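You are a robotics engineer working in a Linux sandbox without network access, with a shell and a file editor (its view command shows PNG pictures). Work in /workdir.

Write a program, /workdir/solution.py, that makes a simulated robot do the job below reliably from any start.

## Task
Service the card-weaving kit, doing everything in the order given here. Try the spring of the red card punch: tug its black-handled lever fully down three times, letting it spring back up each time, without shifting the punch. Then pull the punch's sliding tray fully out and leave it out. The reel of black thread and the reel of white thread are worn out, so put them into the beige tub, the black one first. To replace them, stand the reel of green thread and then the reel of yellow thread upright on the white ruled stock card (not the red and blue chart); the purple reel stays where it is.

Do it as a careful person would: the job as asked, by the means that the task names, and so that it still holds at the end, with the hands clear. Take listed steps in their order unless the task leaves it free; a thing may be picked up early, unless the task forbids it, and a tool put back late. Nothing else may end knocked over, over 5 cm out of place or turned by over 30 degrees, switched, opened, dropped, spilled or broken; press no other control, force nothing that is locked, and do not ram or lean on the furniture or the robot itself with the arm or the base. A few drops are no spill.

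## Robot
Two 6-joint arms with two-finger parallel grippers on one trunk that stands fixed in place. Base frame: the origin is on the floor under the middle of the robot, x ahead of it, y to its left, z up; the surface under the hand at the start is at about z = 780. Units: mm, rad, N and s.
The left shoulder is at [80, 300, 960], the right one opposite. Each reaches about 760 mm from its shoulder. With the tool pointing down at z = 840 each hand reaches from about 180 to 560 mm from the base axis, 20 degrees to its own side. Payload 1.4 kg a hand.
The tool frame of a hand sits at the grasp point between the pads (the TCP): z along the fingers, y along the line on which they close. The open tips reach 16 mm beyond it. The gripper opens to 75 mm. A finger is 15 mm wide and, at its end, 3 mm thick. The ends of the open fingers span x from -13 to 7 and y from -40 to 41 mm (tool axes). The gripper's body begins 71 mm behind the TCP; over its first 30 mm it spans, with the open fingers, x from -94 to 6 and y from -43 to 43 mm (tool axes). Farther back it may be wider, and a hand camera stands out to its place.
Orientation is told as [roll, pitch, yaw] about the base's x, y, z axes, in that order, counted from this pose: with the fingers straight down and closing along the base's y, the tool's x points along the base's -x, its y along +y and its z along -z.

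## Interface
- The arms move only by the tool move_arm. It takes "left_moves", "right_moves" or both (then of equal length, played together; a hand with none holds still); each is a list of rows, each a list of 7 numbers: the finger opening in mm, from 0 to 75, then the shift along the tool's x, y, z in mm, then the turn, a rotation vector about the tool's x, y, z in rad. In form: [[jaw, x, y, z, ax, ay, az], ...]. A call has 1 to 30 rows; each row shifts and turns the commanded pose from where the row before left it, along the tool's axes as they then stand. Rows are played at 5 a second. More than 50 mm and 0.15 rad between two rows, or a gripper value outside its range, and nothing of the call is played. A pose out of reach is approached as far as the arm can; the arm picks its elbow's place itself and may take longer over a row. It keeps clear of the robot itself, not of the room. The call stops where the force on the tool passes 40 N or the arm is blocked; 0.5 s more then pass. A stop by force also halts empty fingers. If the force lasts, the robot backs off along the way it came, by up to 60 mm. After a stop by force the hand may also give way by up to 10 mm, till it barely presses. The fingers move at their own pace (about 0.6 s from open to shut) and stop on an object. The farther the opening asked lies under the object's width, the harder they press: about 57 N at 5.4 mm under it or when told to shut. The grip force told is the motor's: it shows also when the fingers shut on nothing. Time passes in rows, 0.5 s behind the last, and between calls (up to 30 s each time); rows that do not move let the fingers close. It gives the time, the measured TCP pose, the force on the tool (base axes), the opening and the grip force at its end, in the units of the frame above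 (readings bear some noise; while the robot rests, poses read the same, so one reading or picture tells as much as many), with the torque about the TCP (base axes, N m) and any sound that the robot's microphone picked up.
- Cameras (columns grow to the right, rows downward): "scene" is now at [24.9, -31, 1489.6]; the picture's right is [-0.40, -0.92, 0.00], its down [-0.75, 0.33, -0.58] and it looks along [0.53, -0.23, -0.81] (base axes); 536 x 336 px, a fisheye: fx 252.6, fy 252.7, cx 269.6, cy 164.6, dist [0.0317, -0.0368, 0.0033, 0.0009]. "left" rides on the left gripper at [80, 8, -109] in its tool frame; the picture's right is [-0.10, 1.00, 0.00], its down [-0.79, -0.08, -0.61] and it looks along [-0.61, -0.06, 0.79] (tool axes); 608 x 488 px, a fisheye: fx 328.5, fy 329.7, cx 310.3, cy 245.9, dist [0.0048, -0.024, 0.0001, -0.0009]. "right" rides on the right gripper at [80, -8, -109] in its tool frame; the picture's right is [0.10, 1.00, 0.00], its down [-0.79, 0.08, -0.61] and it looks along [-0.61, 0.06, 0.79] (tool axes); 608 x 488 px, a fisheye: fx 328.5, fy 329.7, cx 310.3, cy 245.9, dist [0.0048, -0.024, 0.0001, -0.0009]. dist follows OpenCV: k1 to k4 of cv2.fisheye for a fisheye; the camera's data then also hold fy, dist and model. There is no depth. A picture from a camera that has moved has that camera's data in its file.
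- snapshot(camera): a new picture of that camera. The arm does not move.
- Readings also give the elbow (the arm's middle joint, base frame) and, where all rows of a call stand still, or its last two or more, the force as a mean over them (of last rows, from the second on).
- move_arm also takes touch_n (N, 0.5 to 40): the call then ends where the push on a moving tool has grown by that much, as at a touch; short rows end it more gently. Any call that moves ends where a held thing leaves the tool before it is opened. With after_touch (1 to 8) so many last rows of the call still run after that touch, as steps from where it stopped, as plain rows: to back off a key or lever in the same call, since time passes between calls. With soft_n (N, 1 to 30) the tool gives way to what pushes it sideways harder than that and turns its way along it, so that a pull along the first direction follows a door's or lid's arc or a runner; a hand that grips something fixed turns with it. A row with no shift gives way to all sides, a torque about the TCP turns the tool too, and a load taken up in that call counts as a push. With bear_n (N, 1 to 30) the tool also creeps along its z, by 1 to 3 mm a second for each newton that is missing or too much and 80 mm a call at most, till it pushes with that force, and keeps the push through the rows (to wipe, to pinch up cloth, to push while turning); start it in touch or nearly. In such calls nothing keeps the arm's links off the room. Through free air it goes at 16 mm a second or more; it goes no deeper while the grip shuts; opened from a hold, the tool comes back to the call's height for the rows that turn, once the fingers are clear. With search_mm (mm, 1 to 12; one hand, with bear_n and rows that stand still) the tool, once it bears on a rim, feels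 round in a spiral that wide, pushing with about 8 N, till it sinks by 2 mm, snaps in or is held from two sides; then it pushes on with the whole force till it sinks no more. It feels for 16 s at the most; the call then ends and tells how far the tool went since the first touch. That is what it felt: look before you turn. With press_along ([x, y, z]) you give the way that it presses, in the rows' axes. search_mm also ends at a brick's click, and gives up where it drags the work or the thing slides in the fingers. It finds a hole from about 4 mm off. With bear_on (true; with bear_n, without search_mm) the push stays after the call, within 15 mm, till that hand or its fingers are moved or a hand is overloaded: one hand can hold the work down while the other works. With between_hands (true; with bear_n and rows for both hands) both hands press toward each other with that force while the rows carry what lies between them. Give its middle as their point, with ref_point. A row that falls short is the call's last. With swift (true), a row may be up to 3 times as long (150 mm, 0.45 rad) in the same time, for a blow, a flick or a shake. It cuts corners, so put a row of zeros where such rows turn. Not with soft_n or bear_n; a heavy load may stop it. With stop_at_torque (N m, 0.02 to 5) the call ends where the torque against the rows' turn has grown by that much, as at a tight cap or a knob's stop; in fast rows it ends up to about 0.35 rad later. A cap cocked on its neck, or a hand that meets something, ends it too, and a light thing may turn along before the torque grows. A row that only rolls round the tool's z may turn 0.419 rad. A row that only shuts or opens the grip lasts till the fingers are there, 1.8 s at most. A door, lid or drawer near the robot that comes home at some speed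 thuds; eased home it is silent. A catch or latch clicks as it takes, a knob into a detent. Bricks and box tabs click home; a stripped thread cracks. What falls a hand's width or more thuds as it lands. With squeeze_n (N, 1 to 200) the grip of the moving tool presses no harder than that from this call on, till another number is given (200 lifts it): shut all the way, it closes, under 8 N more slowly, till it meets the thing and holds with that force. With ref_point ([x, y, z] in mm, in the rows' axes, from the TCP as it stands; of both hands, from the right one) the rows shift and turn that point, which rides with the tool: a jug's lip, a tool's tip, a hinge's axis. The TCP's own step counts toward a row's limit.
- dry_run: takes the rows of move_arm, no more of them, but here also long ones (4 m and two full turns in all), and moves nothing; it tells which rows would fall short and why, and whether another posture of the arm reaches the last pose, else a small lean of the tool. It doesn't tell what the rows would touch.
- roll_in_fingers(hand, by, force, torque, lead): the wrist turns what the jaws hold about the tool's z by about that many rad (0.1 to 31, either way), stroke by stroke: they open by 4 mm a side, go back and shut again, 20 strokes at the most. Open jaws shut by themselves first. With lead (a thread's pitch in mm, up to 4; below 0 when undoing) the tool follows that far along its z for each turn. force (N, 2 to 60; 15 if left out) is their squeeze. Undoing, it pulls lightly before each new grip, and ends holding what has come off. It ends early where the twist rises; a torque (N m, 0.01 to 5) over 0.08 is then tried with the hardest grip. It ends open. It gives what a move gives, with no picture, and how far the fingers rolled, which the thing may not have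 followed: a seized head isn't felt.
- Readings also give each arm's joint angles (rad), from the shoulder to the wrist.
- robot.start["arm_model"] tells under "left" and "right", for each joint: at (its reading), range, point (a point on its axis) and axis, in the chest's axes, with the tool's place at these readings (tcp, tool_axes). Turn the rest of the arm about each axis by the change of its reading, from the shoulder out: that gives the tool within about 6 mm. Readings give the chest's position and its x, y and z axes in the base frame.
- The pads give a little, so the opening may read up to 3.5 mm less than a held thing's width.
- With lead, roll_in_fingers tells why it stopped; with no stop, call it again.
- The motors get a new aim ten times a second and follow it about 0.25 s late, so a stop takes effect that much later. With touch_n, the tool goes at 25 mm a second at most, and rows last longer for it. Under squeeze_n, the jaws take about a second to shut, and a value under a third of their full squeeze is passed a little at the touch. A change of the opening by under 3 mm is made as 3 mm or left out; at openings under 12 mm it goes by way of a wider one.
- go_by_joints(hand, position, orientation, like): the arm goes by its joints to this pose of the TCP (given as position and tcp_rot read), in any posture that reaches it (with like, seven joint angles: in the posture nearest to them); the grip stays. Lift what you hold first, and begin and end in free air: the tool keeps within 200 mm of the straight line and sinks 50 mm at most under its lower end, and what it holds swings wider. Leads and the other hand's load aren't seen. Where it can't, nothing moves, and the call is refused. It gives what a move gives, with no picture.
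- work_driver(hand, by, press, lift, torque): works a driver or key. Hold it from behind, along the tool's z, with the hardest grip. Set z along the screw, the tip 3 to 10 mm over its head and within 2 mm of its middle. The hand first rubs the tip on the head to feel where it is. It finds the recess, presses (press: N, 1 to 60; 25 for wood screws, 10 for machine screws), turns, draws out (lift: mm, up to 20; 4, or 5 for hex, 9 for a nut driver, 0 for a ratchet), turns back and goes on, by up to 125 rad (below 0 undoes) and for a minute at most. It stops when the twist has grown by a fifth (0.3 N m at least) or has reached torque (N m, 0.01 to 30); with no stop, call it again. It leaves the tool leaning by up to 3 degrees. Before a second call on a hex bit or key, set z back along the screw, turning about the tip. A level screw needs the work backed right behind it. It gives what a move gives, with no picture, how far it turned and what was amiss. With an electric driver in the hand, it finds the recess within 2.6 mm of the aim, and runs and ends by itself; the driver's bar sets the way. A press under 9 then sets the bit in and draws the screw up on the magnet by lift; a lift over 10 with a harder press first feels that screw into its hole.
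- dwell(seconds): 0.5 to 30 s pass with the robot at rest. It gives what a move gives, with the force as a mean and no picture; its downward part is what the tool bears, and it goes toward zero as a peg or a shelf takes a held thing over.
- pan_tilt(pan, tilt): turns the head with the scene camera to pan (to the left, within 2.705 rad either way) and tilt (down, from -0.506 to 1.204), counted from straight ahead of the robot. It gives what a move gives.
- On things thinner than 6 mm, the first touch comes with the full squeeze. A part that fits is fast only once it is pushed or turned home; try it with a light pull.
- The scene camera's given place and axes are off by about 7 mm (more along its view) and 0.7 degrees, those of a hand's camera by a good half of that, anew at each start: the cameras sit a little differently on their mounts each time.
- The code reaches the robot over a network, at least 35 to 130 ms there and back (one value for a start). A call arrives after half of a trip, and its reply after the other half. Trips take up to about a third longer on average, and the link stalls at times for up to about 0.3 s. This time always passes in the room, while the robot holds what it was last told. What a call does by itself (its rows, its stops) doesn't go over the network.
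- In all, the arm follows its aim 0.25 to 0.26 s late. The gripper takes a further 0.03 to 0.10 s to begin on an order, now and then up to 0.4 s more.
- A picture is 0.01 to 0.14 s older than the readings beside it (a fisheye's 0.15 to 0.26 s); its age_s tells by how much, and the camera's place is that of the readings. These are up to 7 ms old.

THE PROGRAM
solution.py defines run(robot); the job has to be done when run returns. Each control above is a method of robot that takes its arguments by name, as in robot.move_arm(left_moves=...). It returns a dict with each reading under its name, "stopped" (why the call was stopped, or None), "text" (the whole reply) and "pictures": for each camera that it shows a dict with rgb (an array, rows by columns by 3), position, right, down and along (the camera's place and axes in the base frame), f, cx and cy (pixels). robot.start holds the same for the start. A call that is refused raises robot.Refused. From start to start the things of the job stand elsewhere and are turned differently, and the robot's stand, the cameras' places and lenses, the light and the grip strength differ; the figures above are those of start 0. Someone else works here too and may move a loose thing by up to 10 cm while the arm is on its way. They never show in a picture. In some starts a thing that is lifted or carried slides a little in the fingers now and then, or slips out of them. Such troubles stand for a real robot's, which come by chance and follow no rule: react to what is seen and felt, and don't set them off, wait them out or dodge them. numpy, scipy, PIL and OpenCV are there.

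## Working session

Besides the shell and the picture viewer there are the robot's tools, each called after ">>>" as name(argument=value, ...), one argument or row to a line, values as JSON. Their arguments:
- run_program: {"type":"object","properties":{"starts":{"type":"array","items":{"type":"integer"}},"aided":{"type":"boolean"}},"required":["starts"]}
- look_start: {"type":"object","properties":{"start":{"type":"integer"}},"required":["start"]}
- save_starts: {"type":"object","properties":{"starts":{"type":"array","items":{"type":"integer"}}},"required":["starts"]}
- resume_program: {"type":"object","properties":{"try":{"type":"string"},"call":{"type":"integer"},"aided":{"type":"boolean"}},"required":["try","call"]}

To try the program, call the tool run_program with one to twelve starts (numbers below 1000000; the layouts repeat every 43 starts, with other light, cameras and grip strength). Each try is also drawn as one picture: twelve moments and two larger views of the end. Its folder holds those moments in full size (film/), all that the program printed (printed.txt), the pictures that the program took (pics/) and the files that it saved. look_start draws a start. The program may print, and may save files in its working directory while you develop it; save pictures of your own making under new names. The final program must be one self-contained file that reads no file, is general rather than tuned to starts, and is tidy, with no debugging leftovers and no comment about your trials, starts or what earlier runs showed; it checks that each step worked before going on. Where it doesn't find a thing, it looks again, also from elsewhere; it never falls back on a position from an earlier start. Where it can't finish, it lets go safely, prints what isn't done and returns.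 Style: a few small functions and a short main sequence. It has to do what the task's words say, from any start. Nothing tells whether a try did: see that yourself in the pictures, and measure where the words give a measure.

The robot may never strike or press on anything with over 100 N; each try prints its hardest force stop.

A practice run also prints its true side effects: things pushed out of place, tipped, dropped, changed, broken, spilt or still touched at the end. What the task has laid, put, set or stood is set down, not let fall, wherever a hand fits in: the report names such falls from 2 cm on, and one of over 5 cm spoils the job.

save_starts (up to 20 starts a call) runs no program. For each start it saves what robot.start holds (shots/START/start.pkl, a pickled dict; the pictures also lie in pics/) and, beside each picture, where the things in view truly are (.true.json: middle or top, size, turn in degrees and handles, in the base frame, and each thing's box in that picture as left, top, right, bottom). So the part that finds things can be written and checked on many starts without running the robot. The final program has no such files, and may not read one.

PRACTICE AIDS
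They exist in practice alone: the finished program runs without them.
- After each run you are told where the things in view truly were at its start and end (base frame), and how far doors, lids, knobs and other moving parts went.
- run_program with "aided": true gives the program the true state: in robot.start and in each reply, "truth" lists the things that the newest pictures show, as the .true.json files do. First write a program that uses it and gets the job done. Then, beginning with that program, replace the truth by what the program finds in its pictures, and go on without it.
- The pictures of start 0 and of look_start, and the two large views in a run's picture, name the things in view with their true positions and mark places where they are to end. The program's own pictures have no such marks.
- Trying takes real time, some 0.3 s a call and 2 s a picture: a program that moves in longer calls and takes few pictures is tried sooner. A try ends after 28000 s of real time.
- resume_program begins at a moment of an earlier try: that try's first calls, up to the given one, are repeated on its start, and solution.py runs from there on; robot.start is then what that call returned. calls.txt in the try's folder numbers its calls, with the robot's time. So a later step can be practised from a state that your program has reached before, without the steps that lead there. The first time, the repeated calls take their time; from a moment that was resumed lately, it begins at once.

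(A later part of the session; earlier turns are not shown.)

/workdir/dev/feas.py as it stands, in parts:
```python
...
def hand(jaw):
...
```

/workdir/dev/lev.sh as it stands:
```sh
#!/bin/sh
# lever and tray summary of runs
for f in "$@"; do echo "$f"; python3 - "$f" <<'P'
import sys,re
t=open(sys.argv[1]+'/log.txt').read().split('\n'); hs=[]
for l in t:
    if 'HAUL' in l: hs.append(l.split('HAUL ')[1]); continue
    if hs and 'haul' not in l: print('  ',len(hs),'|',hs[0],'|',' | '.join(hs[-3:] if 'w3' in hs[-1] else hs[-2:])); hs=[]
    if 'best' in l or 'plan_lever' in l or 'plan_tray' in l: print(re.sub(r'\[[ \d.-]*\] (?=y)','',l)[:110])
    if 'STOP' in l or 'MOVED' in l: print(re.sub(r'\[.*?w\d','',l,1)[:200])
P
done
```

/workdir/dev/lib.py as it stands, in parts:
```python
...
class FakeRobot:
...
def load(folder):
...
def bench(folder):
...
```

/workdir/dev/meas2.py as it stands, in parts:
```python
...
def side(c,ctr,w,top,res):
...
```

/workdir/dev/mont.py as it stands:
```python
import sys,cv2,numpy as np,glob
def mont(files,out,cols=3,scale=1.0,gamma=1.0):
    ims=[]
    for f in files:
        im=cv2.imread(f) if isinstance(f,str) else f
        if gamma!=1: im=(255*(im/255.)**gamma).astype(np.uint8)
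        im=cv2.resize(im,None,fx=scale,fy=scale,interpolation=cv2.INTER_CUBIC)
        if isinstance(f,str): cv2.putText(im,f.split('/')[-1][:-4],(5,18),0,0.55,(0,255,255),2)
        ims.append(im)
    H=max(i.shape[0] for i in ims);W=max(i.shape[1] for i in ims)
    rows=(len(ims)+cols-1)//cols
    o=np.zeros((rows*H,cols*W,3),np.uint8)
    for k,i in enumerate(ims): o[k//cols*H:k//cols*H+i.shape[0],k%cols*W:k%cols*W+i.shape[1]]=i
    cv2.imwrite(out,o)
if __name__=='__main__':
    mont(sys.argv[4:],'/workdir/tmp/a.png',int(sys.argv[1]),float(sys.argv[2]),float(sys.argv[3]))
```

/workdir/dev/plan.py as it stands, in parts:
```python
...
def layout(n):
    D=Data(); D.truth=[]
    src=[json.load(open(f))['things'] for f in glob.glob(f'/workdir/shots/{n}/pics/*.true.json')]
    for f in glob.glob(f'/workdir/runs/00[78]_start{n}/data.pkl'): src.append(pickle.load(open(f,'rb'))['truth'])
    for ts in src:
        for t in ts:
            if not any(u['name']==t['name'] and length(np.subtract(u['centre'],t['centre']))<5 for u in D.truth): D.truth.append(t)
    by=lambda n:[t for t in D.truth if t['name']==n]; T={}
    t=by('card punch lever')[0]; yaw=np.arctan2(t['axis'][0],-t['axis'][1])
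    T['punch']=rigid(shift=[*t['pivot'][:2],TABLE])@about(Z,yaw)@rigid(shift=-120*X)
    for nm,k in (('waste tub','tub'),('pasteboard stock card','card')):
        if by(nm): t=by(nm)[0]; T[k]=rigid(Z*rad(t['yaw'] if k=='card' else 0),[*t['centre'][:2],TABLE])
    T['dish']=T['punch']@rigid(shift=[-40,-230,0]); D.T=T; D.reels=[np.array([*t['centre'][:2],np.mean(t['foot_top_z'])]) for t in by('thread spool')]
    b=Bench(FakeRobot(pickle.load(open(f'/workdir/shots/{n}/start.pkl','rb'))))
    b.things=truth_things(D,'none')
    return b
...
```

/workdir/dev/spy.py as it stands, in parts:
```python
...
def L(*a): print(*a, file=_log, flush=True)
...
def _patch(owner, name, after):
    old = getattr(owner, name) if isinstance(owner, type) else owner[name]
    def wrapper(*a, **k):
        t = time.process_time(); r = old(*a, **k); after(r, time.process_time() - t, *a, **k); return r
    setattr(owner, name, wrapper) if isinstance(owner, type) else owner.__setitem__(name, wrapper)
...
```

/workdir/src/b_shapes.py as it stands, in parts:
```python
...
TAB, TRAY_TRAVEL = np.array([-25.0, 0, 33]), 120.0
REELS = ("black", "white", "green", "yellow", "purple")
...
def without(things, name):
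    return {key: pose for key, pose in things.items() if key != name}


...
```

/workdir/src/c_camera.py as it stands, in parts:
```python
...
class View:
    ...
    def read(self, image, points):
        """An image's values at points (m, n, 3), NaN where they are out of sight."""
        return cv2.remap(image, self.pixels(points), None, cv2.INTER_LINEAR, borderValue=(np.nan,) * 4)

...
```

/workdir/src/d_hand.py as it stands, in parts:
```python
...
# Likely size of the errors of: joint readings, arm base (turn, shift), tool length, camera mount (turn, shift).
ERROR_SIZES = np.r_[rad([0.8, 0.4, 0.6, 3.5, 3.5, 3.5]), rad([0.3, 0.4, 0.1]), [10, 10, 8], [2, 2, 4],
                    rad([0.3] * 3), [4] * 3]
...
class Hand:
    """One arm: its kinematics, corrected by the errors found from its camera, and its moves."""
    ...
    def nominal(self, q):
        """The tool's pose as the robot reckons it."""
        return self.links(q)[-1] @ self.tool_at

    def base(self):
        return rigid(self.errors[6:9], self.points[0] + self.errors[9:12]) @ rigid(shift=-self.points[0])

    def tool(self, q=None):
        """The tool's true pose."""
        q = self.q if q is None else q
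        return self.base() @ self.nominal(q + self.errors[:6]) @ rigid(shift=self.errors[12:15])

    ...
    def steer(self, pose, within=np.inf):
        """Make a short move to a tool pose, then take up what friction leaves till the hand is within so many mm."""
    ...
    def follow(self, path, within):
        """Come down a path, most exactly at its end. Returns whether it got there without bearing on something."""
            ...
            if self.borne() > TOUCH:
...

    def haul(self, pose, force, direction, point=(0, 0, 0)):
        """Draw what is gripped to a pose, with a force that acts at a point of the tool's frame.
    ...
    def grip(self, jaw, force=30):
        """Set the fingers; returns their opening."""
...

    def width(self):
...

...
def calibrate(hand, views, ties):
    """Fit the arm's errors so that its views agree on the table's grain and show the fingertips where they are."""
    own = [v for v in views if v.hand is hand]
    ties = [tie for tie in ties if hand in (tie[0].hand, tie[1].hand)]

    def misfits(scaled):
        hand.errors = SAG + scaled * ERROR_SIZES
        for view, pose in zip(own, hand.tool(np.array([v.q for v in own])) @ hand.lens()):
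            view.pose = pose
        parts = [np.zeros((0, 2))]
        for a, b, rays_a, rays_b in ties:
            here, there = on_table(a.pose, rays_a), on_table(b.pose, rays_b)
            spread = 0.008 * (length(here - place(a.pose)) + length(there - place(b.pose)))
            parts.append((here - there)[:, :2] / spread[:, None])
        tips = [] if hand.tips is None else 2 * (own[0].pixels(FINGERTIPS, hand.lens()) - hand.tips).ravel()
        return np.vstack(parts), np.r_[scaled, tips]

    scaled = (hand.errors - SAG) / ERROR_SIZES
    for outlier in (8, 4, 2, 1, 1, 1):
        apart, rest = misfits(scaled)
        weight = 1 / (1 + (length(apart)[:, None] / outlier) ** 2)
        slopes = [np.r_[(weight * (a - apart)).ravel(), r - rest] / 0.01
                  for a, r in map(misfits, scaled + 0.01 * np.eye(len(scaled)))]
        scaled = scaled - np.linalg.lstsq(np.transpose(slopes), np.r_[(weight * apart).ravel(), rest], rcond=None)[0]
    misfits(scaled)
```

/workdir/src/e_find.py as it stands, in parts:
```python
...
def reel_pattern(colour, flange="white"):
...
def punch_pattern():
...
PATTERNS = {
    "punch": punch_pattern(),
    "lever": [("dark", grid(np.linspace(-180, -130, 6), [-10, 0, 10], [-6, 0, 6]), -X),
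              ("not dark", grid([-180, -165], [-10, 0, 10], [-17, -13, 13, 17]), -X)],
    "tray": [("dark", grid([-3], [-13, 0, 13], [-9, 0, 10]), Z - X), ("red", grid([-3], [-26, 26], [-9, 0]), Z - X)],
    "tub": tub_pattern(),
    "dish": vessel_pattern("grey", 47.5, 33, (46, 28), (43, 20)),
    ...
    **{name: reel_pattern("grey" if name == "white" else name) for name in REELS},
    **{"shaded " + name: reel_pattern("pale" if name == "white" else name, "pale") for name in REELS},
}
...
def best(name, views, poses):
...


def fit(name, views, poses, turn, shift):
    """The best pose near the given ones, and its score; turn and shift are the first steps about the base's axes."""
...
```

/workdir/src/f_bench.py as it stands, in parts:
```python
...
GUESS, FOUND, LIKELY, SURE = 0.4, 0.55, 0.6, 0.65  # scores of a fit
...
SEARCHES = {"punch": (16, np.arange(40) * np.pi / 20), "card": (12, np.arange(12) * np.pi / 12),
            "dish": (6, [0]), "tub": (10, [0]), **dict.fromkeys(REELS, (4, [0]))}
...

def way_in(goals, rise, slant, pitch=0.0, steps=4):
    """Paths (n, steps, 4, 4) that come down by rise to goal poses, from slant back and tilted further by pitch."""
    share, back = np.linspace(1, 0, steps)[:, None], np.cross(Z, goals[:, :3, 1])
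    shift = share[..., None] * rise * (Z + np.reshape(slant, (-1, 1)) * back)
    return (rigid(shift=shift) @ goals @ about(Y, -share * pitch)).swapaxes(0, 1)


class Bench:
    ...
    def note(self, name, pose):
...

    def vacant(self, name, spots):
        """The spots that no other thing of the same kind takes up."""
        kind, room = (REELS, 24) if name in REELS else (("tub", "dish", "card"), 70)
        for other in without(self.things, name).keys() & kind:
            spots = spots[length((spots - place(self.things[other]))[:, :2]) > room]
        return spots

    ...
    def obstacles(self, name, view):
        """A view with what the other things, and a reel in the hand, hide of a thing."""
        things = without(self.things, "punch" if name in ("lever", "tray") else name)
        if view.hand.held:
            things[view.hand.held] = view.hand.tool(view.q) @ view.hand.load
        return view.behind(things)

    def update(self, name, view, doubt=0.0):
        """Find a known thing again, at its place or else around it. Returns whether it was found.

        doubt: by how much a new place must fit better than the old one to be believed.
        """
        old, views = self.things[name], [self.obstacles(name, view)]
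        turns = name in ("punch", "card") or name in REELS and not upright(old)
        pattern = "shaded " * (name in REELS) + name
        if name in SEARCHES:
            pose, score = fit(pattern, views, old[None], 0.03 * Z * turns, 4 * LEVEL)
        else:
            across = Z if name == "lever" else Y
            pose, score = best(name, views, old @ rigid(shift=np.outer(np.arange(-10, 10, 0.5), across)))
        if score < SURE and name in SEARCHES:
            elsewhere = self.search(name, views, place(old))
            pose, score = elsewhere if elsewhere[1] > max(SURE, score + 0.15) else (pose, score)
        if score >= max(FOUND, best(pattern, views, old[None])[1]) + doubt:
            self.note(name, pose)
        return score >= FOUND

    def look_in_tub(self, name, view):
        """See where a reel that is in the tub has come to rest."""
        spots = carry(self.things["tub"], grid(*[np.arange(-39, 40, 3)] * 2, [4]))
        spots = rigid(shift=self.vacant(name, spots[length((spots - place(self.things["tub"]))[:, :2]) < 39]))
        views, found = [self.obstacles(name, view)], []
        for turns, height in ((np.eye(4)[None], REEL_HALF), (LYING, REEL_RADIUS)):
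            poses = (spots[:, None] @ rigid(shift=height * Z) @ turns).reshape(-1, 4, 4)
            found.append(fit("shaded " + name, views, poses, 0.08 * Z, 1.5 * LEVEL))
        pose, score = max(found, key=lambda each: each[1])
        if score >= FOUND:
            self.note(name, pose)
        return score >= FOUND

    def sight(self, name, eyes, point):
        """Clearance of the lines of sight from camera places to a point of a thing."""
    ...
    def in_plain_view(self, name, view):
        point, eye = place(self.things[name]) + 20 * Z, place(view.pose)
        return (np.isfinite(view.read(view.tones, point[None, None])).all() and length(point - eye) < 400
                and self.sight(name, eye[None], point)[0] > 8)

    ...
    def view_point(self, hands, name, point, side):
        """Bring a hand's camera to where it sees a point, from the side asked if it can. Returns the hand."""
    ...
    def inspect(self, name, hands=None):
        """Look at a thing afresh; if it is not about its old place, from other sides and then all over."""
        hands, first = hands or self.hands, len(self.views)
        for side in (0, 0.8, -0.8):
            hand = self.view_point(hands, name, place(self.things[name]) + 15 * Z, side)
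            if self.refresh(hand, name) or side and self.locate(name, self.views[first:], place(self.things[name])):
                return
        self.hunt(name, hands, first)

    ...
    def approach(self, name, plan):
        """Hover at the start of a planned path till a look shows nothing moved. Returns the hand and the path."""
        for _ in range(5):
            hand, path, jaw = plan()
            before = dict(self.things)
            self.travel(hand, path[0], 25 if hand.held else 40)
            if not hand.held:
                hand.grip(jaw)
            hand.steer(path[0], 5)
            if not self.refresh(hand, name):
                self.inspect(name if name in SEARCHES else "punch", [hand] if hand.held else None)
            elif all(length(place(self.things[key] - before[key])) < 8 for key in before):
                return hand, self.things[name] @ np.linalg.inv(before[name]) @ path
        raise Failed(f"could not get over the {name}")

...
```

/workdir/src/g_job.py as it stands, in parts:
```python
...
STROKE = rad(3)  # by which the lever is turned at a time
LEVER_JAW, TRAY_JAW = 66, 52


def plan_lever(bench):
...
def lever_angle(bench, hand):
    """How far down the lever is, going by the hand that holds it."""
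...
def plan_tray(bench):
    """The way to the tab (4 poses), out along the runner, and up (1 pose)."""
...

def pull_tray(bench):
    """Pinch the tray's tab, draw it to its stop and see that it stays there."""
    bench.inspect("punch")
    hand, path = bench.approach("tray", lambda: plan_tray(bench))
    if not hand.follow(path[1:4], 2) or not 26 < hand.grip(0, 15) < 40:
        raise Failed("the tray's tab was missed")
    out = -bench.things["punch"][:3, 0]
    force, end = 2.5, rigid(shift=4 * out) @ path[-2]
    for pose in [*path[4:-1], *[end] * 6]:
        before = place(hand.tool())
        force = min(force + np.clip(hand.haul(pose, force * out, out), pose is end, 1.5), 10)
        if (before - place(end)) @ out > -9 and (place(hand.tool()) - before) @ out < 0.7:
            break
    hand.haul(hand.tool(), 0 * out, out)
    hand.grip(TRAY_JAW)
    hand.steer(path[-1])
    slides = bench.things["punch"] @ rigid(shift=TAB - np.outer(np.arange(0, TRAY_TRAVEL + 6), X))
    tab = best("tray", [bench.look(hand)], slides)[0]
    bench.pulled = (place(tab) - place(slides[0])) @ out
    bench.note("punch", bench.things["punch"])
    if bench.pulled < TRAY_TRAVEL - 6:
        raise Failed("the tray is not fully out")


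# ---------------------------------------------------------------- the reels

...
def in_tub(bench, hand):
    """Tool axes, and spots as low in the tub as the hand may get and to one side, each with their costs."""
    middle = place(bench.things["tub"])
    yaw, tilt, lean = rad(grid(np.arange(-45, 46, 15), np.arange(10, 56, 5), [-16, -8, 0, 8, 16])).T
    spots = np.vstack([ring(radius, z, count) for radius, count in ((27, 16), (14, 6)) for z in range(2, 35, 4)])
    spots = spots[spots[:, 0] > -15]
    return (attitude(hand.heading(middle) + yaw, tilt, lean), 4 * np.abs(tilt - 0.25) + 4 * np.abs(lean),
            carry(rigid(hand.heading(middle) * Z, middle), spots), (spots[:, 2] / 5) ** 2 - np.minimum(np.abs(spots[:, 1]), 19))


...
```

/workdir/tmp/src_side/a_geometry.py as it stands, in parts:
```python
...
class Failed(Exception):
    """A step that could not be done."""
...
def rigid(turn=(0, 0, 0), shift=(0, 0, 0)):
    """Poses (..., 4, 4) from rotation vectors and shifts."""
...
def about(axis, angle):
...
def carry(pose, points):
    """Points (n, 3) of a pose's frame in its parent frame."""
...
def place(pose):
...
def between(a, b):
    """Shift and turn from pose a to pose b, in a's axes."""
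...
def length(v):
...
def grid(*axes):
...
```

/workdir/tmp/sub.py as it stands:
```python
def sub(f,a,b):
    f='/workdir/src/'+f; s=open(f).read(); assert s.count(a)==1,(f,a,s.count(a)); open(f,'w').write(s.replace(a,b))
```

```bash
cd /workdir; cat > tmp/t.py <<'E'
exec(open('/workdir/dev/lib.py').read())
for f in sys.argv[1:]:
    d=pickle.load(open(f+'/bench.pkl','rb'))
    for s,h in d['hands'].items():
        e=h['errors']; print(f[5:],s[0],np.degrees(e[:6]).round(1),np.degrees(e[6:9]).round(1),e[9:12].round(),e[12:15].round(),np.degrees(e[15:18]).round(1),e[18:].round())
    if 'start20' in f:
        h=Hand(FakeRobot(d['start']),'left'); h.errors=d['hands']['left']['errors']
        q=np.array([312,1328,595,361,1684,61])/1000
        print(h.nominal(q),h.tool(q),h.points, h.at)
E
python3 tmp/t.py runs/038_* runs/037_start4 runs/033_*
```

```text
038_start20 r [-0.4  1.9 -0.3  3.3 -1.7  2. ] [-0.1 -0.7 -0. ] [-5.  3.  3.] [ 1.  1. -2.] [-0.1  0.2  0.1] [1. 1. 2.]
038_start20 l [-0.6  1.3 -1.3 -5.6 -0.4  1. ] [ 0.3 -0.   0. ] [-48.   9.   8.] [ 2.  1. -0.] [ 0.1 -0.  -0.1] [ 0. -1.  0.]
[[ -0.64   0.19   0.75 711.49]
 [  0.14   0.98  -0.12 106.88]
 [ -0.76   0.03  -0.65 805.16]
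 [  0.     0.     0.     1.  ]] [[ -0.56   0.17   0.81 682.62]
 [  0.1    0.99  -0.14 115.86]
 [ -0.82   0.    -0.57 821.41]
 [  0.     0.     0.     1.  ]] [[  60.   300.1  918.9]
 [  80.   299.9  959.8]
 [ 195.6  299.2 1197.1]
 [ 440.7  297.7 1137.6]
 [ 481.4  297.5 1064.3]
 [ 442.5  297.5 1028.3]] [ 0.01  0.45  1.6   1.08  1.56 -0.01]
038_start24 r [ 0.1  1.   0.3 -1.1  1.6 -2.1] [-0.1 -0.7  0. ] [-0. -1.  2.] [ 1. -0. -3.] [-0.4 -0.3  0. ] [ 5. -2.  6.]
038_start24 l [ 0.5  1.1 -0.7 -2.4  0.4  1.3] [-0.  -0.7 -0. ] [-7. -1.  1.] [ 2.  0. -2.] [-0.1 -0.1 -0.1] [ 2. -3. 14.]
037_start4 r [ 0.   0.4 -0.1  0.8 -1.  -2.9] [ 0.  -0.5  0. ] [ 0. -0. -3.] [ 1.  0. -3.] [ 0.2 -0.1 -0.1] [ 2. -1. -5.]
037_start4 l [-0.   0.5 -0.1 -1.4 -6.4  7. ] [-0. -0.  0.] [-0.  0.  2.] [ 1. -1. -2.] [-0.1  0.  -0.1] [3. 2. 1.]
033_start19 r [ 0.   1.1 -0.9 -0.7 -0.6  2.1] [-0.1 -0.1  0. ] [-0.  0.  2.] [ 1.  0. -3.] [-0.3 -0.  -0.2] [ 2. -3. -5.]
033_start19 l [ 0.   0.8  0.1 -1.6 -0.7  2.1] [ 0.1 -0.7 -0. ] [0. 9. 0.] [ 2.  0. -3.] [-0.2 -0.1 -0.1] [ 1. -3.  3.]
033_start20 r [ 0.   0.7  0.2  3.6 -1.9  2.1] [-0.2 -0.3  0. ] [-0. -0. -2.] [ 1.  0. -4.] [-0.3  0.1 -0. ] [2. 1. 2.]
033_start20 l [-0.6  0.8 -1.1 -5.5 -0.3  1.1] [0.2 0.1 0. ] [-48.   6.   4.] [ 2.  0. -2.] [ 0.1 -0.1 -0.2] [ 1. -1.  0.]
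[[ -0.64   0.19   0.75 711.49]
 [  0.14   0.98  -0.12 106.88]
 [ -0.76   0.03  -0.65 805.16]
 [  0.     0.     0.     1.  ]] [[ -0.57   0.17   0.81 680.83]
 [  0.1    0.99  -0.13 114.25]
 [ -0.82   0.    -0.57 821.02]
 [  0.     0.     0.     1.  ]] [[  60.   300.1  918.9]
 [  80.   299.9  959.8]
 [ 195.6  299.2 1197.1]
 [ 440.7  297.7 1137.6]
 [ 481.4  297.5 1064.3]
 [ 442.5  297.5 1028.3]] [ 0.01  0.45  1.6   1.08  1.56 -0.01]
033_start24 r [ 0.   0.8  0.7 -1.3  1.6 -2. ] [-0.  -0.5  0. ] [-0. -0.  1.] [ 1.  0. -4.] [-0.5 -0.3 -0.1] [ 5. -2.  6.]
033_start24 l [ 0.7  0.8 -0.7 -2.3  0.4  1.3] [ 0.  -0.6 -0. ] [-5.  1.  0.] [ 1.  0. -3.] [-0.1 -0.1 -0.1] [ 2. -3. 14.]
033_start4 r [-0.1  0.5  0.2  0.4 -1.  -2.9] [ 0.1 -0.2 -0. ] [-0. -1.  1.] [ 1.  0. -3.] [ 0.1 -0.2 -0.1] [ 2. -1. -6.]
033_start4 l [-0.3  0.7  0.2  4.3  1.6  0.1] [0.  0.1 0. ] [ 2.  3. -4.] [0. 0. 1.] [-0.   0.1 -0.1] [2. 2. 1.]
```

```bash
cd /workdir; cat > tmp/t.py <<'E'
exec(open('/workdir/dev/lib.py').read())
np.set_printoptions(precision=1,suppress=True)
b=bench(sys.argv[1]); T=b.views[16].log['things']
tr={}
for n,ts in sorted(b.raw['truths'].items()):
    for t in ts: tr.setdefault(t['name'],t['centre'])
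P=np.array([place(T[k])[:2] for k in('punch','tub','card','dish')]); Q=np.array([tr[k][:2] for k in('card punch','waste tub','pasteboard stock card','bead dish')])
print(P-Q); M,_=cv2.estimateAffinePartial2D(P,Q,method=cv2.LMEDS); print('scale',round(np.hypot(M[0,0],M[1,0]),4))
a=np.arctan2(M[1,0],M[0,0]); G=about(Z,a); G[:2,3]=Q.mean(0)-G[:2,:2]@P.mean(0); print(np.degrees(a),carry(G,np.c_[P,P[:,0]*0])[:,:2]-Q)
for i,v in enumerate(b.views):
    h=v.hand; nom=h.nominal(v.q); true=G@h.tool(v.q); s,u=between(nom,true)
    if h.side==sys.argv[2] and i<40: print(i,h.side[0],np.degrees(v.q).round(),'base',place(true-nom),'tool',s,np.degrees(u))
E
python3 tmp/t.py runs/038_start20 left;  python3 tmp/t.py runs/038_start20 right | tail -n +10 | head -16
```

```text
[[-16.   10.3]
 [-11.7   8.3]
 [-17.2   9. ]
 [-17.6   8.5]]
scale 0.9949
-0.46849488974876036 [[ 1.6  0.8]
 [ 1.6 -1.1]
 [-1.3  1. ]
 [-1.9 -0.7]]
8 l [40. 14. 87. 71. 91.  9.] base [ -7.5 -14.1   5.9] tool [ -1.5 -16.   -5.7] [ 1.  -5.4 -1.2]
9 l [32. 33. 67. 47. 96. 31.] base [-8.1 -9.9 13.8] tool [  0.4 -13.  -13.6] [ 2.9 -4.7 -1.5]
10 l [ 27.  18.  90.  54.  96. -31.] base [-4.1 -7.2 10.1] tool [ -6.1  -4.7 -10.5] [-2.8 -4.8 -1.6]
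11 l [  3.   9. 101.  69.  90.  44.] base [-0.1  1.3  6. ] tool [-0.8  1.  -6. ] [ 4.  -4.1 -1.1]
12 l [ 5. 40. 57. 50. 84. -9.] base [-4.3  2.5 14.2] tool [ -4.    1.2 -14.4] [-0.8 -5.6 -0.3]
13 l [-11.  19.  83.  58.  82.  27.] base [-2.   8.4 12.2] tool [ -6.6   4.5 -12.7] [ 2.7 -5.  -0.2]
14 l [-15.  27.  73.  48.  82. -35.] base [-4.  11.7 16.3] tool [ -0.4  12.9 -15.9] [-3.2 -4.7 -0.1]
15 l [-22.  17.  86.  70.  88. -14.] base [-2.6 14.8  7. ] tool [-0.2 15.  -7. ] [-1.3 -5.7 -0.9]
16 l [14. 39. 73. 14. 97. 97.] base [-12.3  -1.9  24.7] tool [  3.6 -13.  -24.2] [ 5.5  0.9 -1.5]
17 l [ 17.  39.  75.  11. 105.  97.] base [-12.5  -2.6  24.8] tool [  1.8 -13.7 -24.2] [ 5.4  0.9 -2.2]
18 l [ 17.  39.  72.  16. 104.  98.] base [-12.   -2.8  24.4] tool [  2.1 -13.  -24. ] [ 5.4  0.9 -2.2]
19 l [ 17.  39.  72.  16. 104.  98.] base [-11.9  -2.9  24.3] tool [  2.1 -12.9 -23.9] [ 5.4  0.9 -2.2]
20 l [ -1.  50.  55.  43.  53. -40.] base [-5.9  6.4 12.6] tool [ -3.4  -1.2 -14.9] [-2.8 -3.5  2.5]
21 l [17. 62. 53. 17. 96.  3.] base [-9.9 -0.9 16.8] tool [ -6.5  -2.3 -18.3] [ 0.5 -5.6 -1.4]
22 l [21. 45. 79. 18. 98.  7.] base [-6.9 -3.8 14.2] tool [ -4.2  -4.5 -15. ] [ 0.8 -5.5 -1.7]
0 r [-17.  14.  87.  70.  89.  -9.] base [-3.2  4.5  1.7] tool [ 3.5  4.  -2.3] [-2.3  3.9  3. ]
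1 r [ -9.  32.  68.  45.  84. -30.] base [-5.4 -0.6 -9.3] tool [9.2 3.2 4.6] [-3.1  3.   3.3]
2 r [-3. 19. 90. 54. 84. 31.] base [-3.1  0.2 -0.4] tool [ 2.6 -1.5 -0.6] [1.  4.2 3.4]
3 r [ 21.   9. 102.  69.  90. -43.] base [-5.5 -4.9  3. ] tool [ 6.7  2.8 -3.1] [-3.9  2.3  3. ]
4 r [18. 40. 58. 49. 96.  9.] base [-3.4 -6.3 -9.7] tool [ 8.9 -5.8  5.6] [-0.2  4.4  2.2]
5 r [ 35.  19.  84.  58.  98. -27.] base [-3.2 -8.9 -5.2] tool [10.3 -0.5  3. ] [-2.8  3.6  2.1]
6 r [38. 27. 74. 48. 98. 35.] base [-0.3 -8.6 -9. ] tool [  4.3 -10.2   5.6] [2.  4.1 2. ]
7 r [46. 17. 86. 71. 92. 14.] base [-1.2 -8.6  0.7] tool [ 5.4 -6.7 -1.3] [0.2 4.6 2.8]
23 r [-9. 40. 55. 51. 92. -1.] base [-4.5 -0.1 -9.3] tool [ 8.9 -0.4  5.2] [-1.3  4.2  2.7]
24 r [18. 51. 40. 54. 91. -3.] base [ -4.   -7.3 -10.5] tool [11.2 -5.   5.3] [-1.1  4.3  2.6]
25 r [ 16.  70.  26.  44.  70. -67.] base [ -4.6 -11.6 -15.5] tool [17.   9.9  3.1] [-3.9  0.7  4. ]
26 r [ 14.  67.  35.  33.  59. -67.] base [ -4.  -11.5 -16. ] tool [17.6  9.8  0.6] [-3.5  0.6  4.7]
27 r [ 16.  69.  27.  43.  70. -66.] base [ -4.5 -11.5 -15.7] tool [17.1  9.9  3.2] [-3.9  0.8  4. ]
28 r [-9. 37. 59. 48. 91. -2.] base [-4.4 -0.3 -9.3] tool [ 9.  -0.6  5.1] [-1.3  4.2  2.7]
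29 r [18. 41. 58. 39. 90. -3.] base [ -3.1  -7.  -12.1] tool [12.2 -5.   5.7] [-1.1  4.3  2.5]
30 r [ 14.  68.  29.  46.  58. -77.] base [ -4.4 -11.6 -14.2] tool [15.3 10.9  0.6] [-3.4 -0.2  4.8]
```

```bash
cd /workdir; cat > tmp/t.py <<'E'
exec(open('/workdir/dev/lib.py').read())
np.set_printoptions(precision=1,suppress=True)
done=set()
for f in sorted(glob.glob('runs/*/bench.pkl'))[::-1]:
    n=f.split('start')[1].split('/')[0]
    if n in done: continue
    d=pickle.load(open(f,'rb'))
    if len(d['views'])<17 or not d.get('truths') or 'log' not in d['views'][16]: continue
    T=d['views'][16]['log']['things']; tr={}
    for _,ts in sorted(d['truths'].items()):
        for t in ts: tr.setdefault(t['name'],t['centre'])
    K=[(a,c) for a,c in zip(('punch','tub','card','dish'),('card punch','waste tub','pasteboard stock card','bead dish')) if c in tr]
    if len(K)<3: continue
    done.add(n)
    P=np.array([place(T[k])[:2] for k,_ in K]); Q=np.array([tr[k][:2] for _,k in K])
    p,q=P-P.mean(0),Q-Q.mean(0); a=np.arctan2((p[:,0]*q[:,1]-p[:,1]*q[:,0]).sum(),(p*q).sum()); G=about(Z,a); G[:2,3]=Q.mean(0)-G[:2,:2]@P.mean(0)
    for s,x in d['hands'].items():
        h=Hand(FakeRobot(d['start']),s); h.errors=x['errors']
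        print(n,s[0],np.degrees(h.errors[:6]),'base',carry(G@h.base(),h.points[:1])[0]-h.points[0],'home',place(G@h.tool(h.at)-h.nominal(h.at)))
E
python3 tmp/t.py; ls runs/*/data.pkl | wc -l
```

```text
24 r [ 0.1  1.   0.3 -1.1  1.6 -2.1] base [-4.4  6.5  1.5] home [-3.3  1.3  1.1]
24 l [ 0.5  1.1 -0.7 -2.4  0.4  1.3] base [-12.1   5.9   1.2] home [-0.5  4.2  2.2]
20 r [-0.4  1.9 -0.3  3.3 -1.7  2. ] base [ 9.6 -1.4  3.2] home [-5.   0.7  3.4]
20 l [-0.6  1.3 -1.3 -5.6 -0.4  1. ] base [-28.4   4.8   8. ] home [-1.1  4.2  3.2]
4 r [ 0.   0.4 -0.1  0.8 -1.  -2.9] base [ 4.6  1.8 -3. ] home [ 2.4  3.1 -1.5]
4 l [-0.   0.5 -0.1 -1.4 -6.4  7. ] base [9.5 1.8 2.4] home [ 14.7 -26.2   2.3]
19 r [ 0.   1.1 -0.9 -0.7 -0.6  2.1] base [-4.5 -5.1  1.5] home [ 0.8 -1.   1.7]
19 l [ 0.   0.8  0.1 -1.6 -0.7  2.1] base [-5.4  3.5  0.4] home [-1.4  0.8  1.7]
5 r [-0.1  1.4 -1.6 -2.7  1.5 -4.4] base [-16.7  -1.5   0.8] home [ 1.  -3.4  1.4]
5 l [ 1.3  0.9 -1.2  0.5  1.7  2.4] base [-4.6 -3.7 -3. ] home [-2.5 -1.4  0.9]
1 r [-0.3  1.5 -0.   0.3  0.9  5. ] base [ 2.4 -2.1 -1.3] home [-1.7  0.8  2.4]
1 l [ 1.   0.5 -0.4 -1.8  0.9  1.7] base [-8.8  2.8 -2.6] home [-0.3  1.4  1.4]
2 r [ 0.   0.9 -1.  -2.5  0.4 -3.1] base [-14.3  -0.9   0.8] home [-0.7 -2.1  1.6]
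2 l [-0.9  1.1  0.   2.3 -3.3  0.5] base [ 8.1  2.  -0.3] home [-4.2  0.2  2.9]
7 r [-0.3  1.6 -0.1 -0.2 -1.2 -2.4] base [-0.7 -0.1 -3.2] home [-1.6  0.5  0.5]
7 l [ 0.6  0.5 -1.  -1.6  1.1  3.2] base [-11.7   3.    1.1] home [-1.5  1.3  1.7]
3 r [ 0.   1.9 -1.2 -5.2 -1.3 -0.3] base [-29.3  -3.3   2.6] home [-4.4 -1.1  0.3]
3 l [ 0.3  0.8 -0.7 -2.   0.1 -2. ] base [-9.5  6.6  5.8] home [-0.9  5.3  4. ]
0 r [-0.2  1.  -0.9 -2.5 -0.8  1.6] base [-16.8   2.6   0.4] home [-4.2  1.7  0.3]
0 l [-0.2  0.5 -0.4  0.  -1.4 -0.6] base [ 1.  10.1 -1.5] home [1.6 5.4 2.4]
15
```

```bash
cd /workdir; cat > tmp/e.py <<'E'
import sys; sys.path.insert(0,'tmp')
from sub import sub
sub('d_hand.py','''[10, 10, 8], [2, 2, 4],''','''[25, 15, 8], [2, 2, 4],''')
sub('d_hand.py','''        return np.vstack(parts), np.r_[scaled, tips]
''','''        return np.vstack(parts), np.r_[scaled, tips, place(hand.tool(hand.at) - hand.tool_at) / 3]
''')
sub('d_hand.py','''    """Fit the arm's errors so that its views agree on the table's grain and show the fingertips where they are."""''',
'''    """Fit the arm's errors so that its views agree on the table's grain and show the fingertips where they are.

    The hand is turned by some degrees from how it is read, but its place at the start is read well.
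    """''')
E
python3 tmp/e.py
sed -i "s/    b.things=truth_things(D,'none')/    b.things=truth_things(D,'none')\n    for h in b.hands: h.errors=SAG+np.r_[0,0,0,rad(-5.5),0,0,0,0,0,-30,np.zeros(11)]*float(os.environ.get('BAD',0))/" dev/plan.py
export BAD=1; (timeout 570 python3 dev/plan.py 0 2 5 6 7 9 10 11 12 13 > tmp/p1.txt 2>&1 &  timeout 570 python3 dev/plan.py 16 17 18 20 22 23 24 25 28 30 > tmp/p2.txt 2>&1; wait); cat tmp/p1.txt tmp/p2.txt | sed 's/ a[0-9]* s\[[^]]*\]//g; s/ y-\?[0-9]*//g; s/| green.*h0 | */|/'
```

```text
0: lever l t5 l50 e83> t5  c29 | tray l t49 l0 e118> t45 c11 | black r t20 l-16 e79 c10 > r t35 l-8 e87 c8/5 h10 | white r t15 l-16 e90 c9 > r t30 l8 e93 c5/5 h22 |16s
2: lever l t0 l-50 e82>t0 l c29 | tray l t49 l0 e94> t45 c11 | black r t50 l-16 e72 c6 > r t40 l8 e76 c8/5 h14 | white r t50 l-8 e72 c7 > r t40 l-16 e71 c7/8 h26 |16s
5: lever l t-10 l-52 e79>10 l c29 | tray l t52 l0 e82> t40 c11 | black r t35 l-16 e72 c6 > r t45 l-8 e67 c7/7 h18 | white r t35 l-16 e77 c7 > r t40 l8 e78 c7/11 h34 |19s
6: lever l t5 l50 e79> t5  c29 | tray l t49 l0 e110> t45 c11 | black r t55 l-16 e70 c5 > r t40 l0 e158 c9/9 h10 | white r t40 l-16 e82 c3 > r t10 l-8 e104 c6/6 h2 |11s
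7: lever l t0 l50 e99> t0  c29 | tray l t49 l0 e135> t45 c11 | black r t30 l-16 e86 c9 > r t35 l0 e68 c10/5 h6 | white r t35 l-8 e78 c8 > r t35 l-16 e70 c4/7 h18 |15s
9: lever l t5 l50 e83> t5  c29 | tray l t49 l0 e118> t25 c11 | black r t25 l-16 e79 c10 > r t35 l-8 e88 c7/7 h10 | white r t15 l-16 e90 c9 > r t30 l8 e96 c6/6 h18 |17s
10: lever l t-10 l-52 e79>10 l c29 | tray l t52 l0 e82> t45 c11 | black r t25 l24 e76 c6 > r t40 l8 e76 c8/6 h14 | white r t30 l-16 e73 c6 > r t40 l-16 e64 c4/7 h22 |18s
11: lever l t0 l-50 e82>t0 l c29 | tray l t49 l0 e94> t45 c11 | black r t50 l-16 e71 c6 > r t45 l0 e72 c10/9 h14 | white r t50 l-8 e72 c7 > r t40 l16 e83 c5/4 h30 |18s
12: lever l t-10 l-52 e79>10 l c29 | tray l t52 l0 e82> t45 c11 | black r t45 l-16 e68 c7 > r t50 l8 e70 c7/4 h26 | white r t35 l-16 e78 c7 > r t50 l-16 e85 c3/9 h34 |20s
13: lever l t-10 l-52 e79>10 l c29 | tray l t52 l0 e83> t45 c11 | black r t45 l-16 e68 c7 > r t50 l0 e76 c9/7 h22 | white r t35 l-16 e78 c7 > r t40 l8 e69 c7/3 h34 |20s
16: lever l t0 l-50 e82>t0 l c29 | tray l t49 l0 e94> t45 c11 | black r t30 l-24 e81 c4 > r t35 l-8 e94 c8/7 h6 | white r t25 l-24 e73 c9 > r t35 l-8 e111 c6/5 h14 |13s
17: lever l t0 l50 e138> t0  c29 | tray l t49 l0 e160> t15 c11 | black r t45 l-16 e73 c5 > r t35 l0 e77 c8/9 h6 | white r t45 l-8 e94 c6 > r t25 l-8 e78 c8/9 h14 |14s
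18: lever l t0 l-50 e82>t0 l c29 | tray l t49 l0 e94> t45 c11 | black r t40 l-16 e75 c5 > r t50 l0 e76 c9/6 h22 | white r t25 l-24 e73 c9 > r t40 l-8 e71 c4/3 h34 |19s
20: lever l t0 l-64 e79>t0 l c29 | tray l t55 l0 e65> t45 c8 | black r t45 l-24 e65 c3 > r t55 l8 e58 c7/4 h34 | white r t50 l-16 e79 c6 > r t50 l-8 e69 c1/7 h34 |19s
22: lever l t5 l50 e78> t5  c29 | tray l t49 l0 e102> t40 c11 | black r t45 l-16 e74 c4 > r t50 l-8 e70 c8/9 h26 | white r t40 l-16 e83 c7 > r t45 l16 e79 c4/3 h34 |21s
23: lever l t0 l-50 e82>t0 l c29 | tray l t49 l0 e94> t45 c11 | black r t30 l-24 e81 c4 > r t40 l-16 e69 c6/8 h18 | white r t45 l-8 e85 c6 > r t40 l16 e75 c4/4 h26 |18s
24: lever l t51 l61 e76>t45  c28 | tray l t60 l-13 e62>44 l c0 | black r t50 l-24 e72 c4 > r t55 l8 e70 c8/4 h34 | white r t50 l-16 e87 c6 > r t50 l-8 e80 c1/7 h34 |ellow r t15 l0 e122 c17 > r t20 l0 e78 c11/30 h-0 |  20s
25: lever l t0 l-50 e82>t0 l c29 | tray l t49 l0 e94> t45 c11 | black r t50 l-16 e72 c6 > r t45 l8 e71 c9/5 h22 | white r t50 l-8 e72 c7 > r t40 l-8 e74 c5/10 h30 |19s
28: lever l t0 l50 e138> t0  c29 | tray l t49 l0 e160> t40 c11 | black r t55 l-16 e68 c9 > r t40 l0 e102 c9/9 h10 | white r t40 l-16 e93 c7 > r t25 l-8 e82 c9/13 h18 |14s
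30: lever l t0 l-50 e82>t0 l c29 | tray l t49 l0 e94> t45 c11 | black r t30 l-24 e81 c4 > r t40 l-8 e80 c7/6 h14 | white r t50 l-16 e128 c6 > r t30 l-8 e77 c7/10 h22 |16s
```

```bash
cd /workdir; cat > tmp/e.py <<'E'
import sys; sys.path.insert(0,'tmp')
from sub import sub
s=open('/workdir/src/g_job.py').read()
a=s.index('def pull_tray'); b=s.index('# ---------------------------------------------------------------- the reels')
s=s[:a]+'''def draw_out(hand, runner, out):
    """Take the gripped tray along the runner's poses and on, till a firm pull takes it no farther."""
    force = 2.5
    for pose in runner:
        force = min(force + np.clip(hand.haul(pose, force * out, out), 0, 1.5), TRAY_PULL)
    for _ in range(8):
        force, beyond = min(force + 1.5, TRAY_PULL), place(hand.tool() - runner[-1]) @ out
        if beyond > 25 or hand.width() < 26:
            break
        hand.haul(rigid(shift=(beyond + 5) * out) @ runner[-1], force * out, out)
        if force == TRAY_PULL and place(hand.tool() - runner[-1]) @ out < beyond + 0.7:
            break
    hand.haul(hand.tool(), 0 * out, out)


def tray_is_out(bench):
    """Look from above how far out the tray is."""
    bench.inspect("tray")
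    punch = bench.things["punch"]
    slides = punch @ rigid(shift=TAB - grid(np.arange(TRAY_TRAVEL + 1), np.arange(-3, 4), [0]))
    tab, score = best("tray", bench.views[-1:], slides)
    if score >= GUESS:
        bench.slide_tray(place(slides[0] - tab) @ punch[:3, 0])
    return score >= GUESS and bench.pulled > TRAY_TRAVEL - 5


def pull_tray(bench):
    """Pinch the tray's tab, draw it to its stop and see that it stays there."""
    if tray_is_out(bench):
        return
    hand, path = bench.approach("tray", lambda: plan_tray(bench))
    if not hand.follow(path[1:4], 2) or not 26 < hand.grip(0, 15) < 44:
        raise Failed("the tray's tab was missed")
    bench.slide_tray(TRAY_TRAVEL)
    draw_out(hand, path[4:-1], -bench.things["punch"][:3, 0])
    hand.grip(TRAY_JAW)
    hand.steer(path[-1])
    if not tray_is_out(bench):
        raise Failed("the tray is not fully out")


'''+s[b:]
open('/workdir/src/g_job.py','w').write(s)
sub('g_job.py','''LEVER_JAW, TRAY_JAW = 66, 52
''','''LEVER_JAW, TRAY_JAW = 66, 52
TRAY_PULL = 8.0  # well short of what would drag the punch
''')
sub('g_job.py','range(2, 35, 4)','range(2, 39, 4)')
sub('f_bench.py','''    def vacant(self''','''    def slide_tray(self, pulled):
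        self.pulled = pulled
        self.note("punch", self.things["punch"])

    def vacant(self''')
sub('f_bench.py','''        things = without(self.things, "punch" if name in ("lever", "tray") else name)
''','''        things = without(self.things, whole(name))
''')
sub('f_bench.py','''def way_in(''','''def whole(name):
    return "punch" if name in ("lever", "tray") else name


def way_in(''')
sub('f_bench.py','''        pattern = "shaded " * (name in REELS) + name
''','''        pattern = "known " + name if "known " + name in PATTERNS else name
''')
sub('f_bench.py','fit("shaded " + name','fit("known " + name')
sub('f_bench.py','''and self.sight(name, eye[None], point)[0] > 8)''','''and (name == "punch" or self.sight(name, eye[None], point)[0] > 8))''')
sub('f_bench.py','''        hands, first = hands or self.hands, len(self.views)
        for side in (0, 0.8, -0.8):
            hand = self.view_point(hands, name, place(self.things[name]) + 15 * Z, side)
''','''        part, name, hands, first = name, whole(name), hands or self.hands, len(self.views)
        for side in (0, 0.8, -0.8):
            hand = self.view_point(hands, part, place(self.things[part]) + 15 * Z, side)
''')
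sub('f_bench.py','self.inspect(name if name in SEARCHES else "punch", [hand]','self.inspect(whole(name), [hand]')
sub('e_find.py','''    **{"shaded " + name: reel_pattern(''','''    # Milder patterns for things whose place is about known: the tray may be out, a reel in shade.
    "known punch": punch_pattern()[1:-1],
    **{"known " + name: reel_pattern(''')
sub('e_find.py','''    "tray": [("dark", grid([-3], [-13, 0, 13], [-9, 0, 10]), Z - X), ("red", grid([-3], [-26, 26], [-9, 0]), Z - X)],
''','''    "tray": [("dark", np.vstack([grid([-3], [-14, 0, 14], [-12, 0, 10]), grid([1], [-14, 0, 14], [13])]), Z - X),
             ("not dark", np.vstack([grid([-3], [-20, 20], [-9, 0, 9]), grid([-4], [-10, 0, 10], [-18]),
                                     grid([5], [-10, 0, 10], [16])]), Z - X)],
''')
E
python3 tmp/e.py; grep -n "shaded" src/* dev/*.py | cut -c1-120
cat > tmp/lever.py <<'E'
_S['marks']=1
def ang(h): return [x['now'] for x in h.reading.get('truth',()) if 'lever' in x['name'] or 'tray' in x['name']]
def _h(r,t,h,p,f,d,*a):
    s,u=between(h.nominal(h.q),h.nominal(h.aim))
    L(f"      HAUL f{f@d:.1f} lack{r:.1f} lag{length(s):.0f} est{np.degrees(lever_angle(_S['bench'],h)):.1f} {ang(h)} w{h.width()}")
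_patch(Hand,'haul',_h)
_patch(globals(),'best',lambda r,t,name,v,p: L(f"   best {name} {r[1]:.2f} {place(np.linalg.inv(_S['bench'].things[name])@r[0])}") if name in ('lever','tray') and len(p)>1 else 0)
E
sed -i "s/l,1)/l,count=1)/" dev/lev.sh; cp tmp/lever.py tmp/x.py; dev/build.sh tmp/x.py
```

```text
(no output)
```

>>> run_program(
  starts=[20,12],
  aided=true,
)

```text
start 20: the program ran to its end; ended at 783 s after 447 calls; force stops 1, the hardest at 40 N; side effects: none; picture: runs/041_start20/film.png
truly, at the start (base frame, mm): card punch lever middle [767.0, 110.0, 932.0], turned to -0.0 degrees (shut 0.0, open 36.0); card punch tray middle [759.0, 110.0, 801.0], slid to 0.0 (shut 0.0, open 120.0); thread spool middle [690.0, -104.0, 805.0], turned -90.0 degrees; waste tub middle [708.0, -412.0, 828.0], turned -95.0 degrees; thread spool middle [690.0, -136.0, 805.0], turned -90.0 degrees; thread spool middle [511.0, -3.0, 801.0], turned 26.0 degrees; pasteboard stock card middle [539.0, -92.0, 780.0], turned 36.0 degrees; thread spool middle [489.0, -292.0, 801.0], turned -91.0 degrees; thread spool middle [580.0, -420.0, 801.0], turned -90.0 degrees; ink pad middle [570.0, 500.0, 788.0], turned -90.0 degrees; sponge middle [700.0, 350.0, 796.0]; bead dish middle [690.0, -120.0, 796.0], turned -90.0 degrees; rubber stamp middle [730.0, 520.0, 819.0], turned -90.0 degrees; card punch middle [730.0, 110.0, 827.0], turned -90.0 degrees
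truly, at the end (base frame, mm): card punch lever middle [767.0, 110.0, 932.0], turned to -0.0 degrees (shut 0.0, open 36.0); card punch tray middle [639.0, 110.0, 801.0], slid to 120.0 (shut 0.0, open 120.0); waste tub middle [708.0, -412.0, 828.0], turned -95.0 degrees; thread spool middle [520.0, -108.0, 802.0], turned 9.0 degrees; pasteboard stock card middle [539.0, -92.0, 780.0], turned 36.0 degrees; thread spool middle [566.0, -72.0, 802.0], turned -71.0 degrees; thread spool middle [580.0, -420.0, 801.0], turned -90.0 degrees; ink pad middle [570.0, 500.0, 788.0], turned -90.0 degrees
truly, parts that move: card punch lever turns from 0 (shut) to 36 (open) degrees: -0 at the start, -0 to 29.4 on the way, -0 at the end; card punch tray slides from 0 (shut) to 120 (open) mm: 0 at the start, 0 to 120 on the way, 120 at the end; bead box lid turns from 0 (shut) to 170 (open) degrees: -0 at the start, -0 to -0 on the way, -0 at the end; card punch ram slides from 0 (shut) to 10 (open) mm: -0 at the start, -0 to 8 on the way, -0 at the end
the left arm stopped: stopped in row 4 (left hand): the held thing left the tool; the commanded pose is now the measured one
the right arm stopped: stopped in row 3 (right hand): the force on the tool passed its limit at 40 N (the readings are from after the stop); the commanded pose is now the measured one
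calls 447 pictures 60 cpu 96

start 12: the program ran to its end; ended at 661 s after 377 calls; force stops 0; side effects: none; picture: runs/041_start12/film.png
truly, at the start (base frame, mm): card punch lever middle [717.0, 60.0, 932.0], turned to -0.0 degrees (shut 0.0, open 36.0); card punch tray middle [709.0, 60.0, 801.0], slid to 0.0 (shut 0.0, open 120.0); thread spool middle [640.0, -154.0, 805.0], turned -90.0 degrees; waste tub middle [683.0, -414.0, 828.0], turned 5.0 degrees; thread spool middle [640.0, -186.0, 805.0], turned -90.0 degrees; thread spool middle [511.0, -62.0, 801.0], turned 154.0 degrees; pasteboard stock card middle [528.0, -170.0, 780.0], turned -103.0 degrees; thread spool middle [452.0, -411.0, 801.0], turned 153.0 degrees; ink pad middle [520.0, 450.0, 788.0], turned -90.0 degrees; thread spool middle [530.0, -470.0, 801.0], turned -90.0 degrees; sponge middle [650.0, 300.0, 796.0]; bead dish middle [640.0, -170.0, 796.0], turned -90.0 degrees; rubber stamp middle [680.0, 470.0, 819.0], turned -90.0 degrees; threading chart middle [783.0, -280.0, 780.0], its own corners [[727.0, -190.0, 780.0], [721.0, -365.0, 780.0], [839.0, -370.0, 780.0], [845.0, -194.0, 780.0]], 100% lying open; green card blank middle [790.0, 375.0, 780.0], turned -95.0 degrees; card punch middle [680.0, 60.0, 827.0], turned -90.0 degrees
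truly, at the end (base frame, mm): card punch lever middle [717.0, 60.0, 932.0], turned to -0.0 degrees (shut 0.0, open 36.0); card punch tray middle [589.0, 60.0, 801.0], slid to 120.0 (shut 0.0, open 120.0); waste tub middle [683.0, -414.0, 828.0], turned 5.0 degrees; thread spool middle [524.0, -198.0, 802.0], turned 134.0 degrees; pasteboard stock card middle [528.0, -170.0, 780.0], turned -103.0 degrees; thread spool middle [536.0, -141.0, 802.0], turned -158.0 degrees; ink pad middle [520.0, 450.0, 788.0], turned -90.0 degrees; thread spool middle [530.0, -470.0, 801.0], turned -90.0 degrees; sponge middle [650.0, 300.0, 796.0]; rubber stamp middle [680.0, 470.0, 819.0], turned -90.0 degrees
truly, parts that move: card punch lever turns from 0 (shut) to 36 (open) degrees: -0 at the start, -0 to 29.4 on the way, -0 at the end; card punch tray slides from 0 (shut) to 120 (open) mm: 0 at the start, 0 to 120 on the way, 120 at the end; bead box lid turns from 0 (shut) to 170 (open) degrees: -0 at the start, -0 to -0 on the way, -0 at the end; card punch ram slides from 0 (shut) to 10 (open) mm: -0 at the start, -0 to 8 on the way, -0 at the end
calls 377 pictures 55 cpu 90
```

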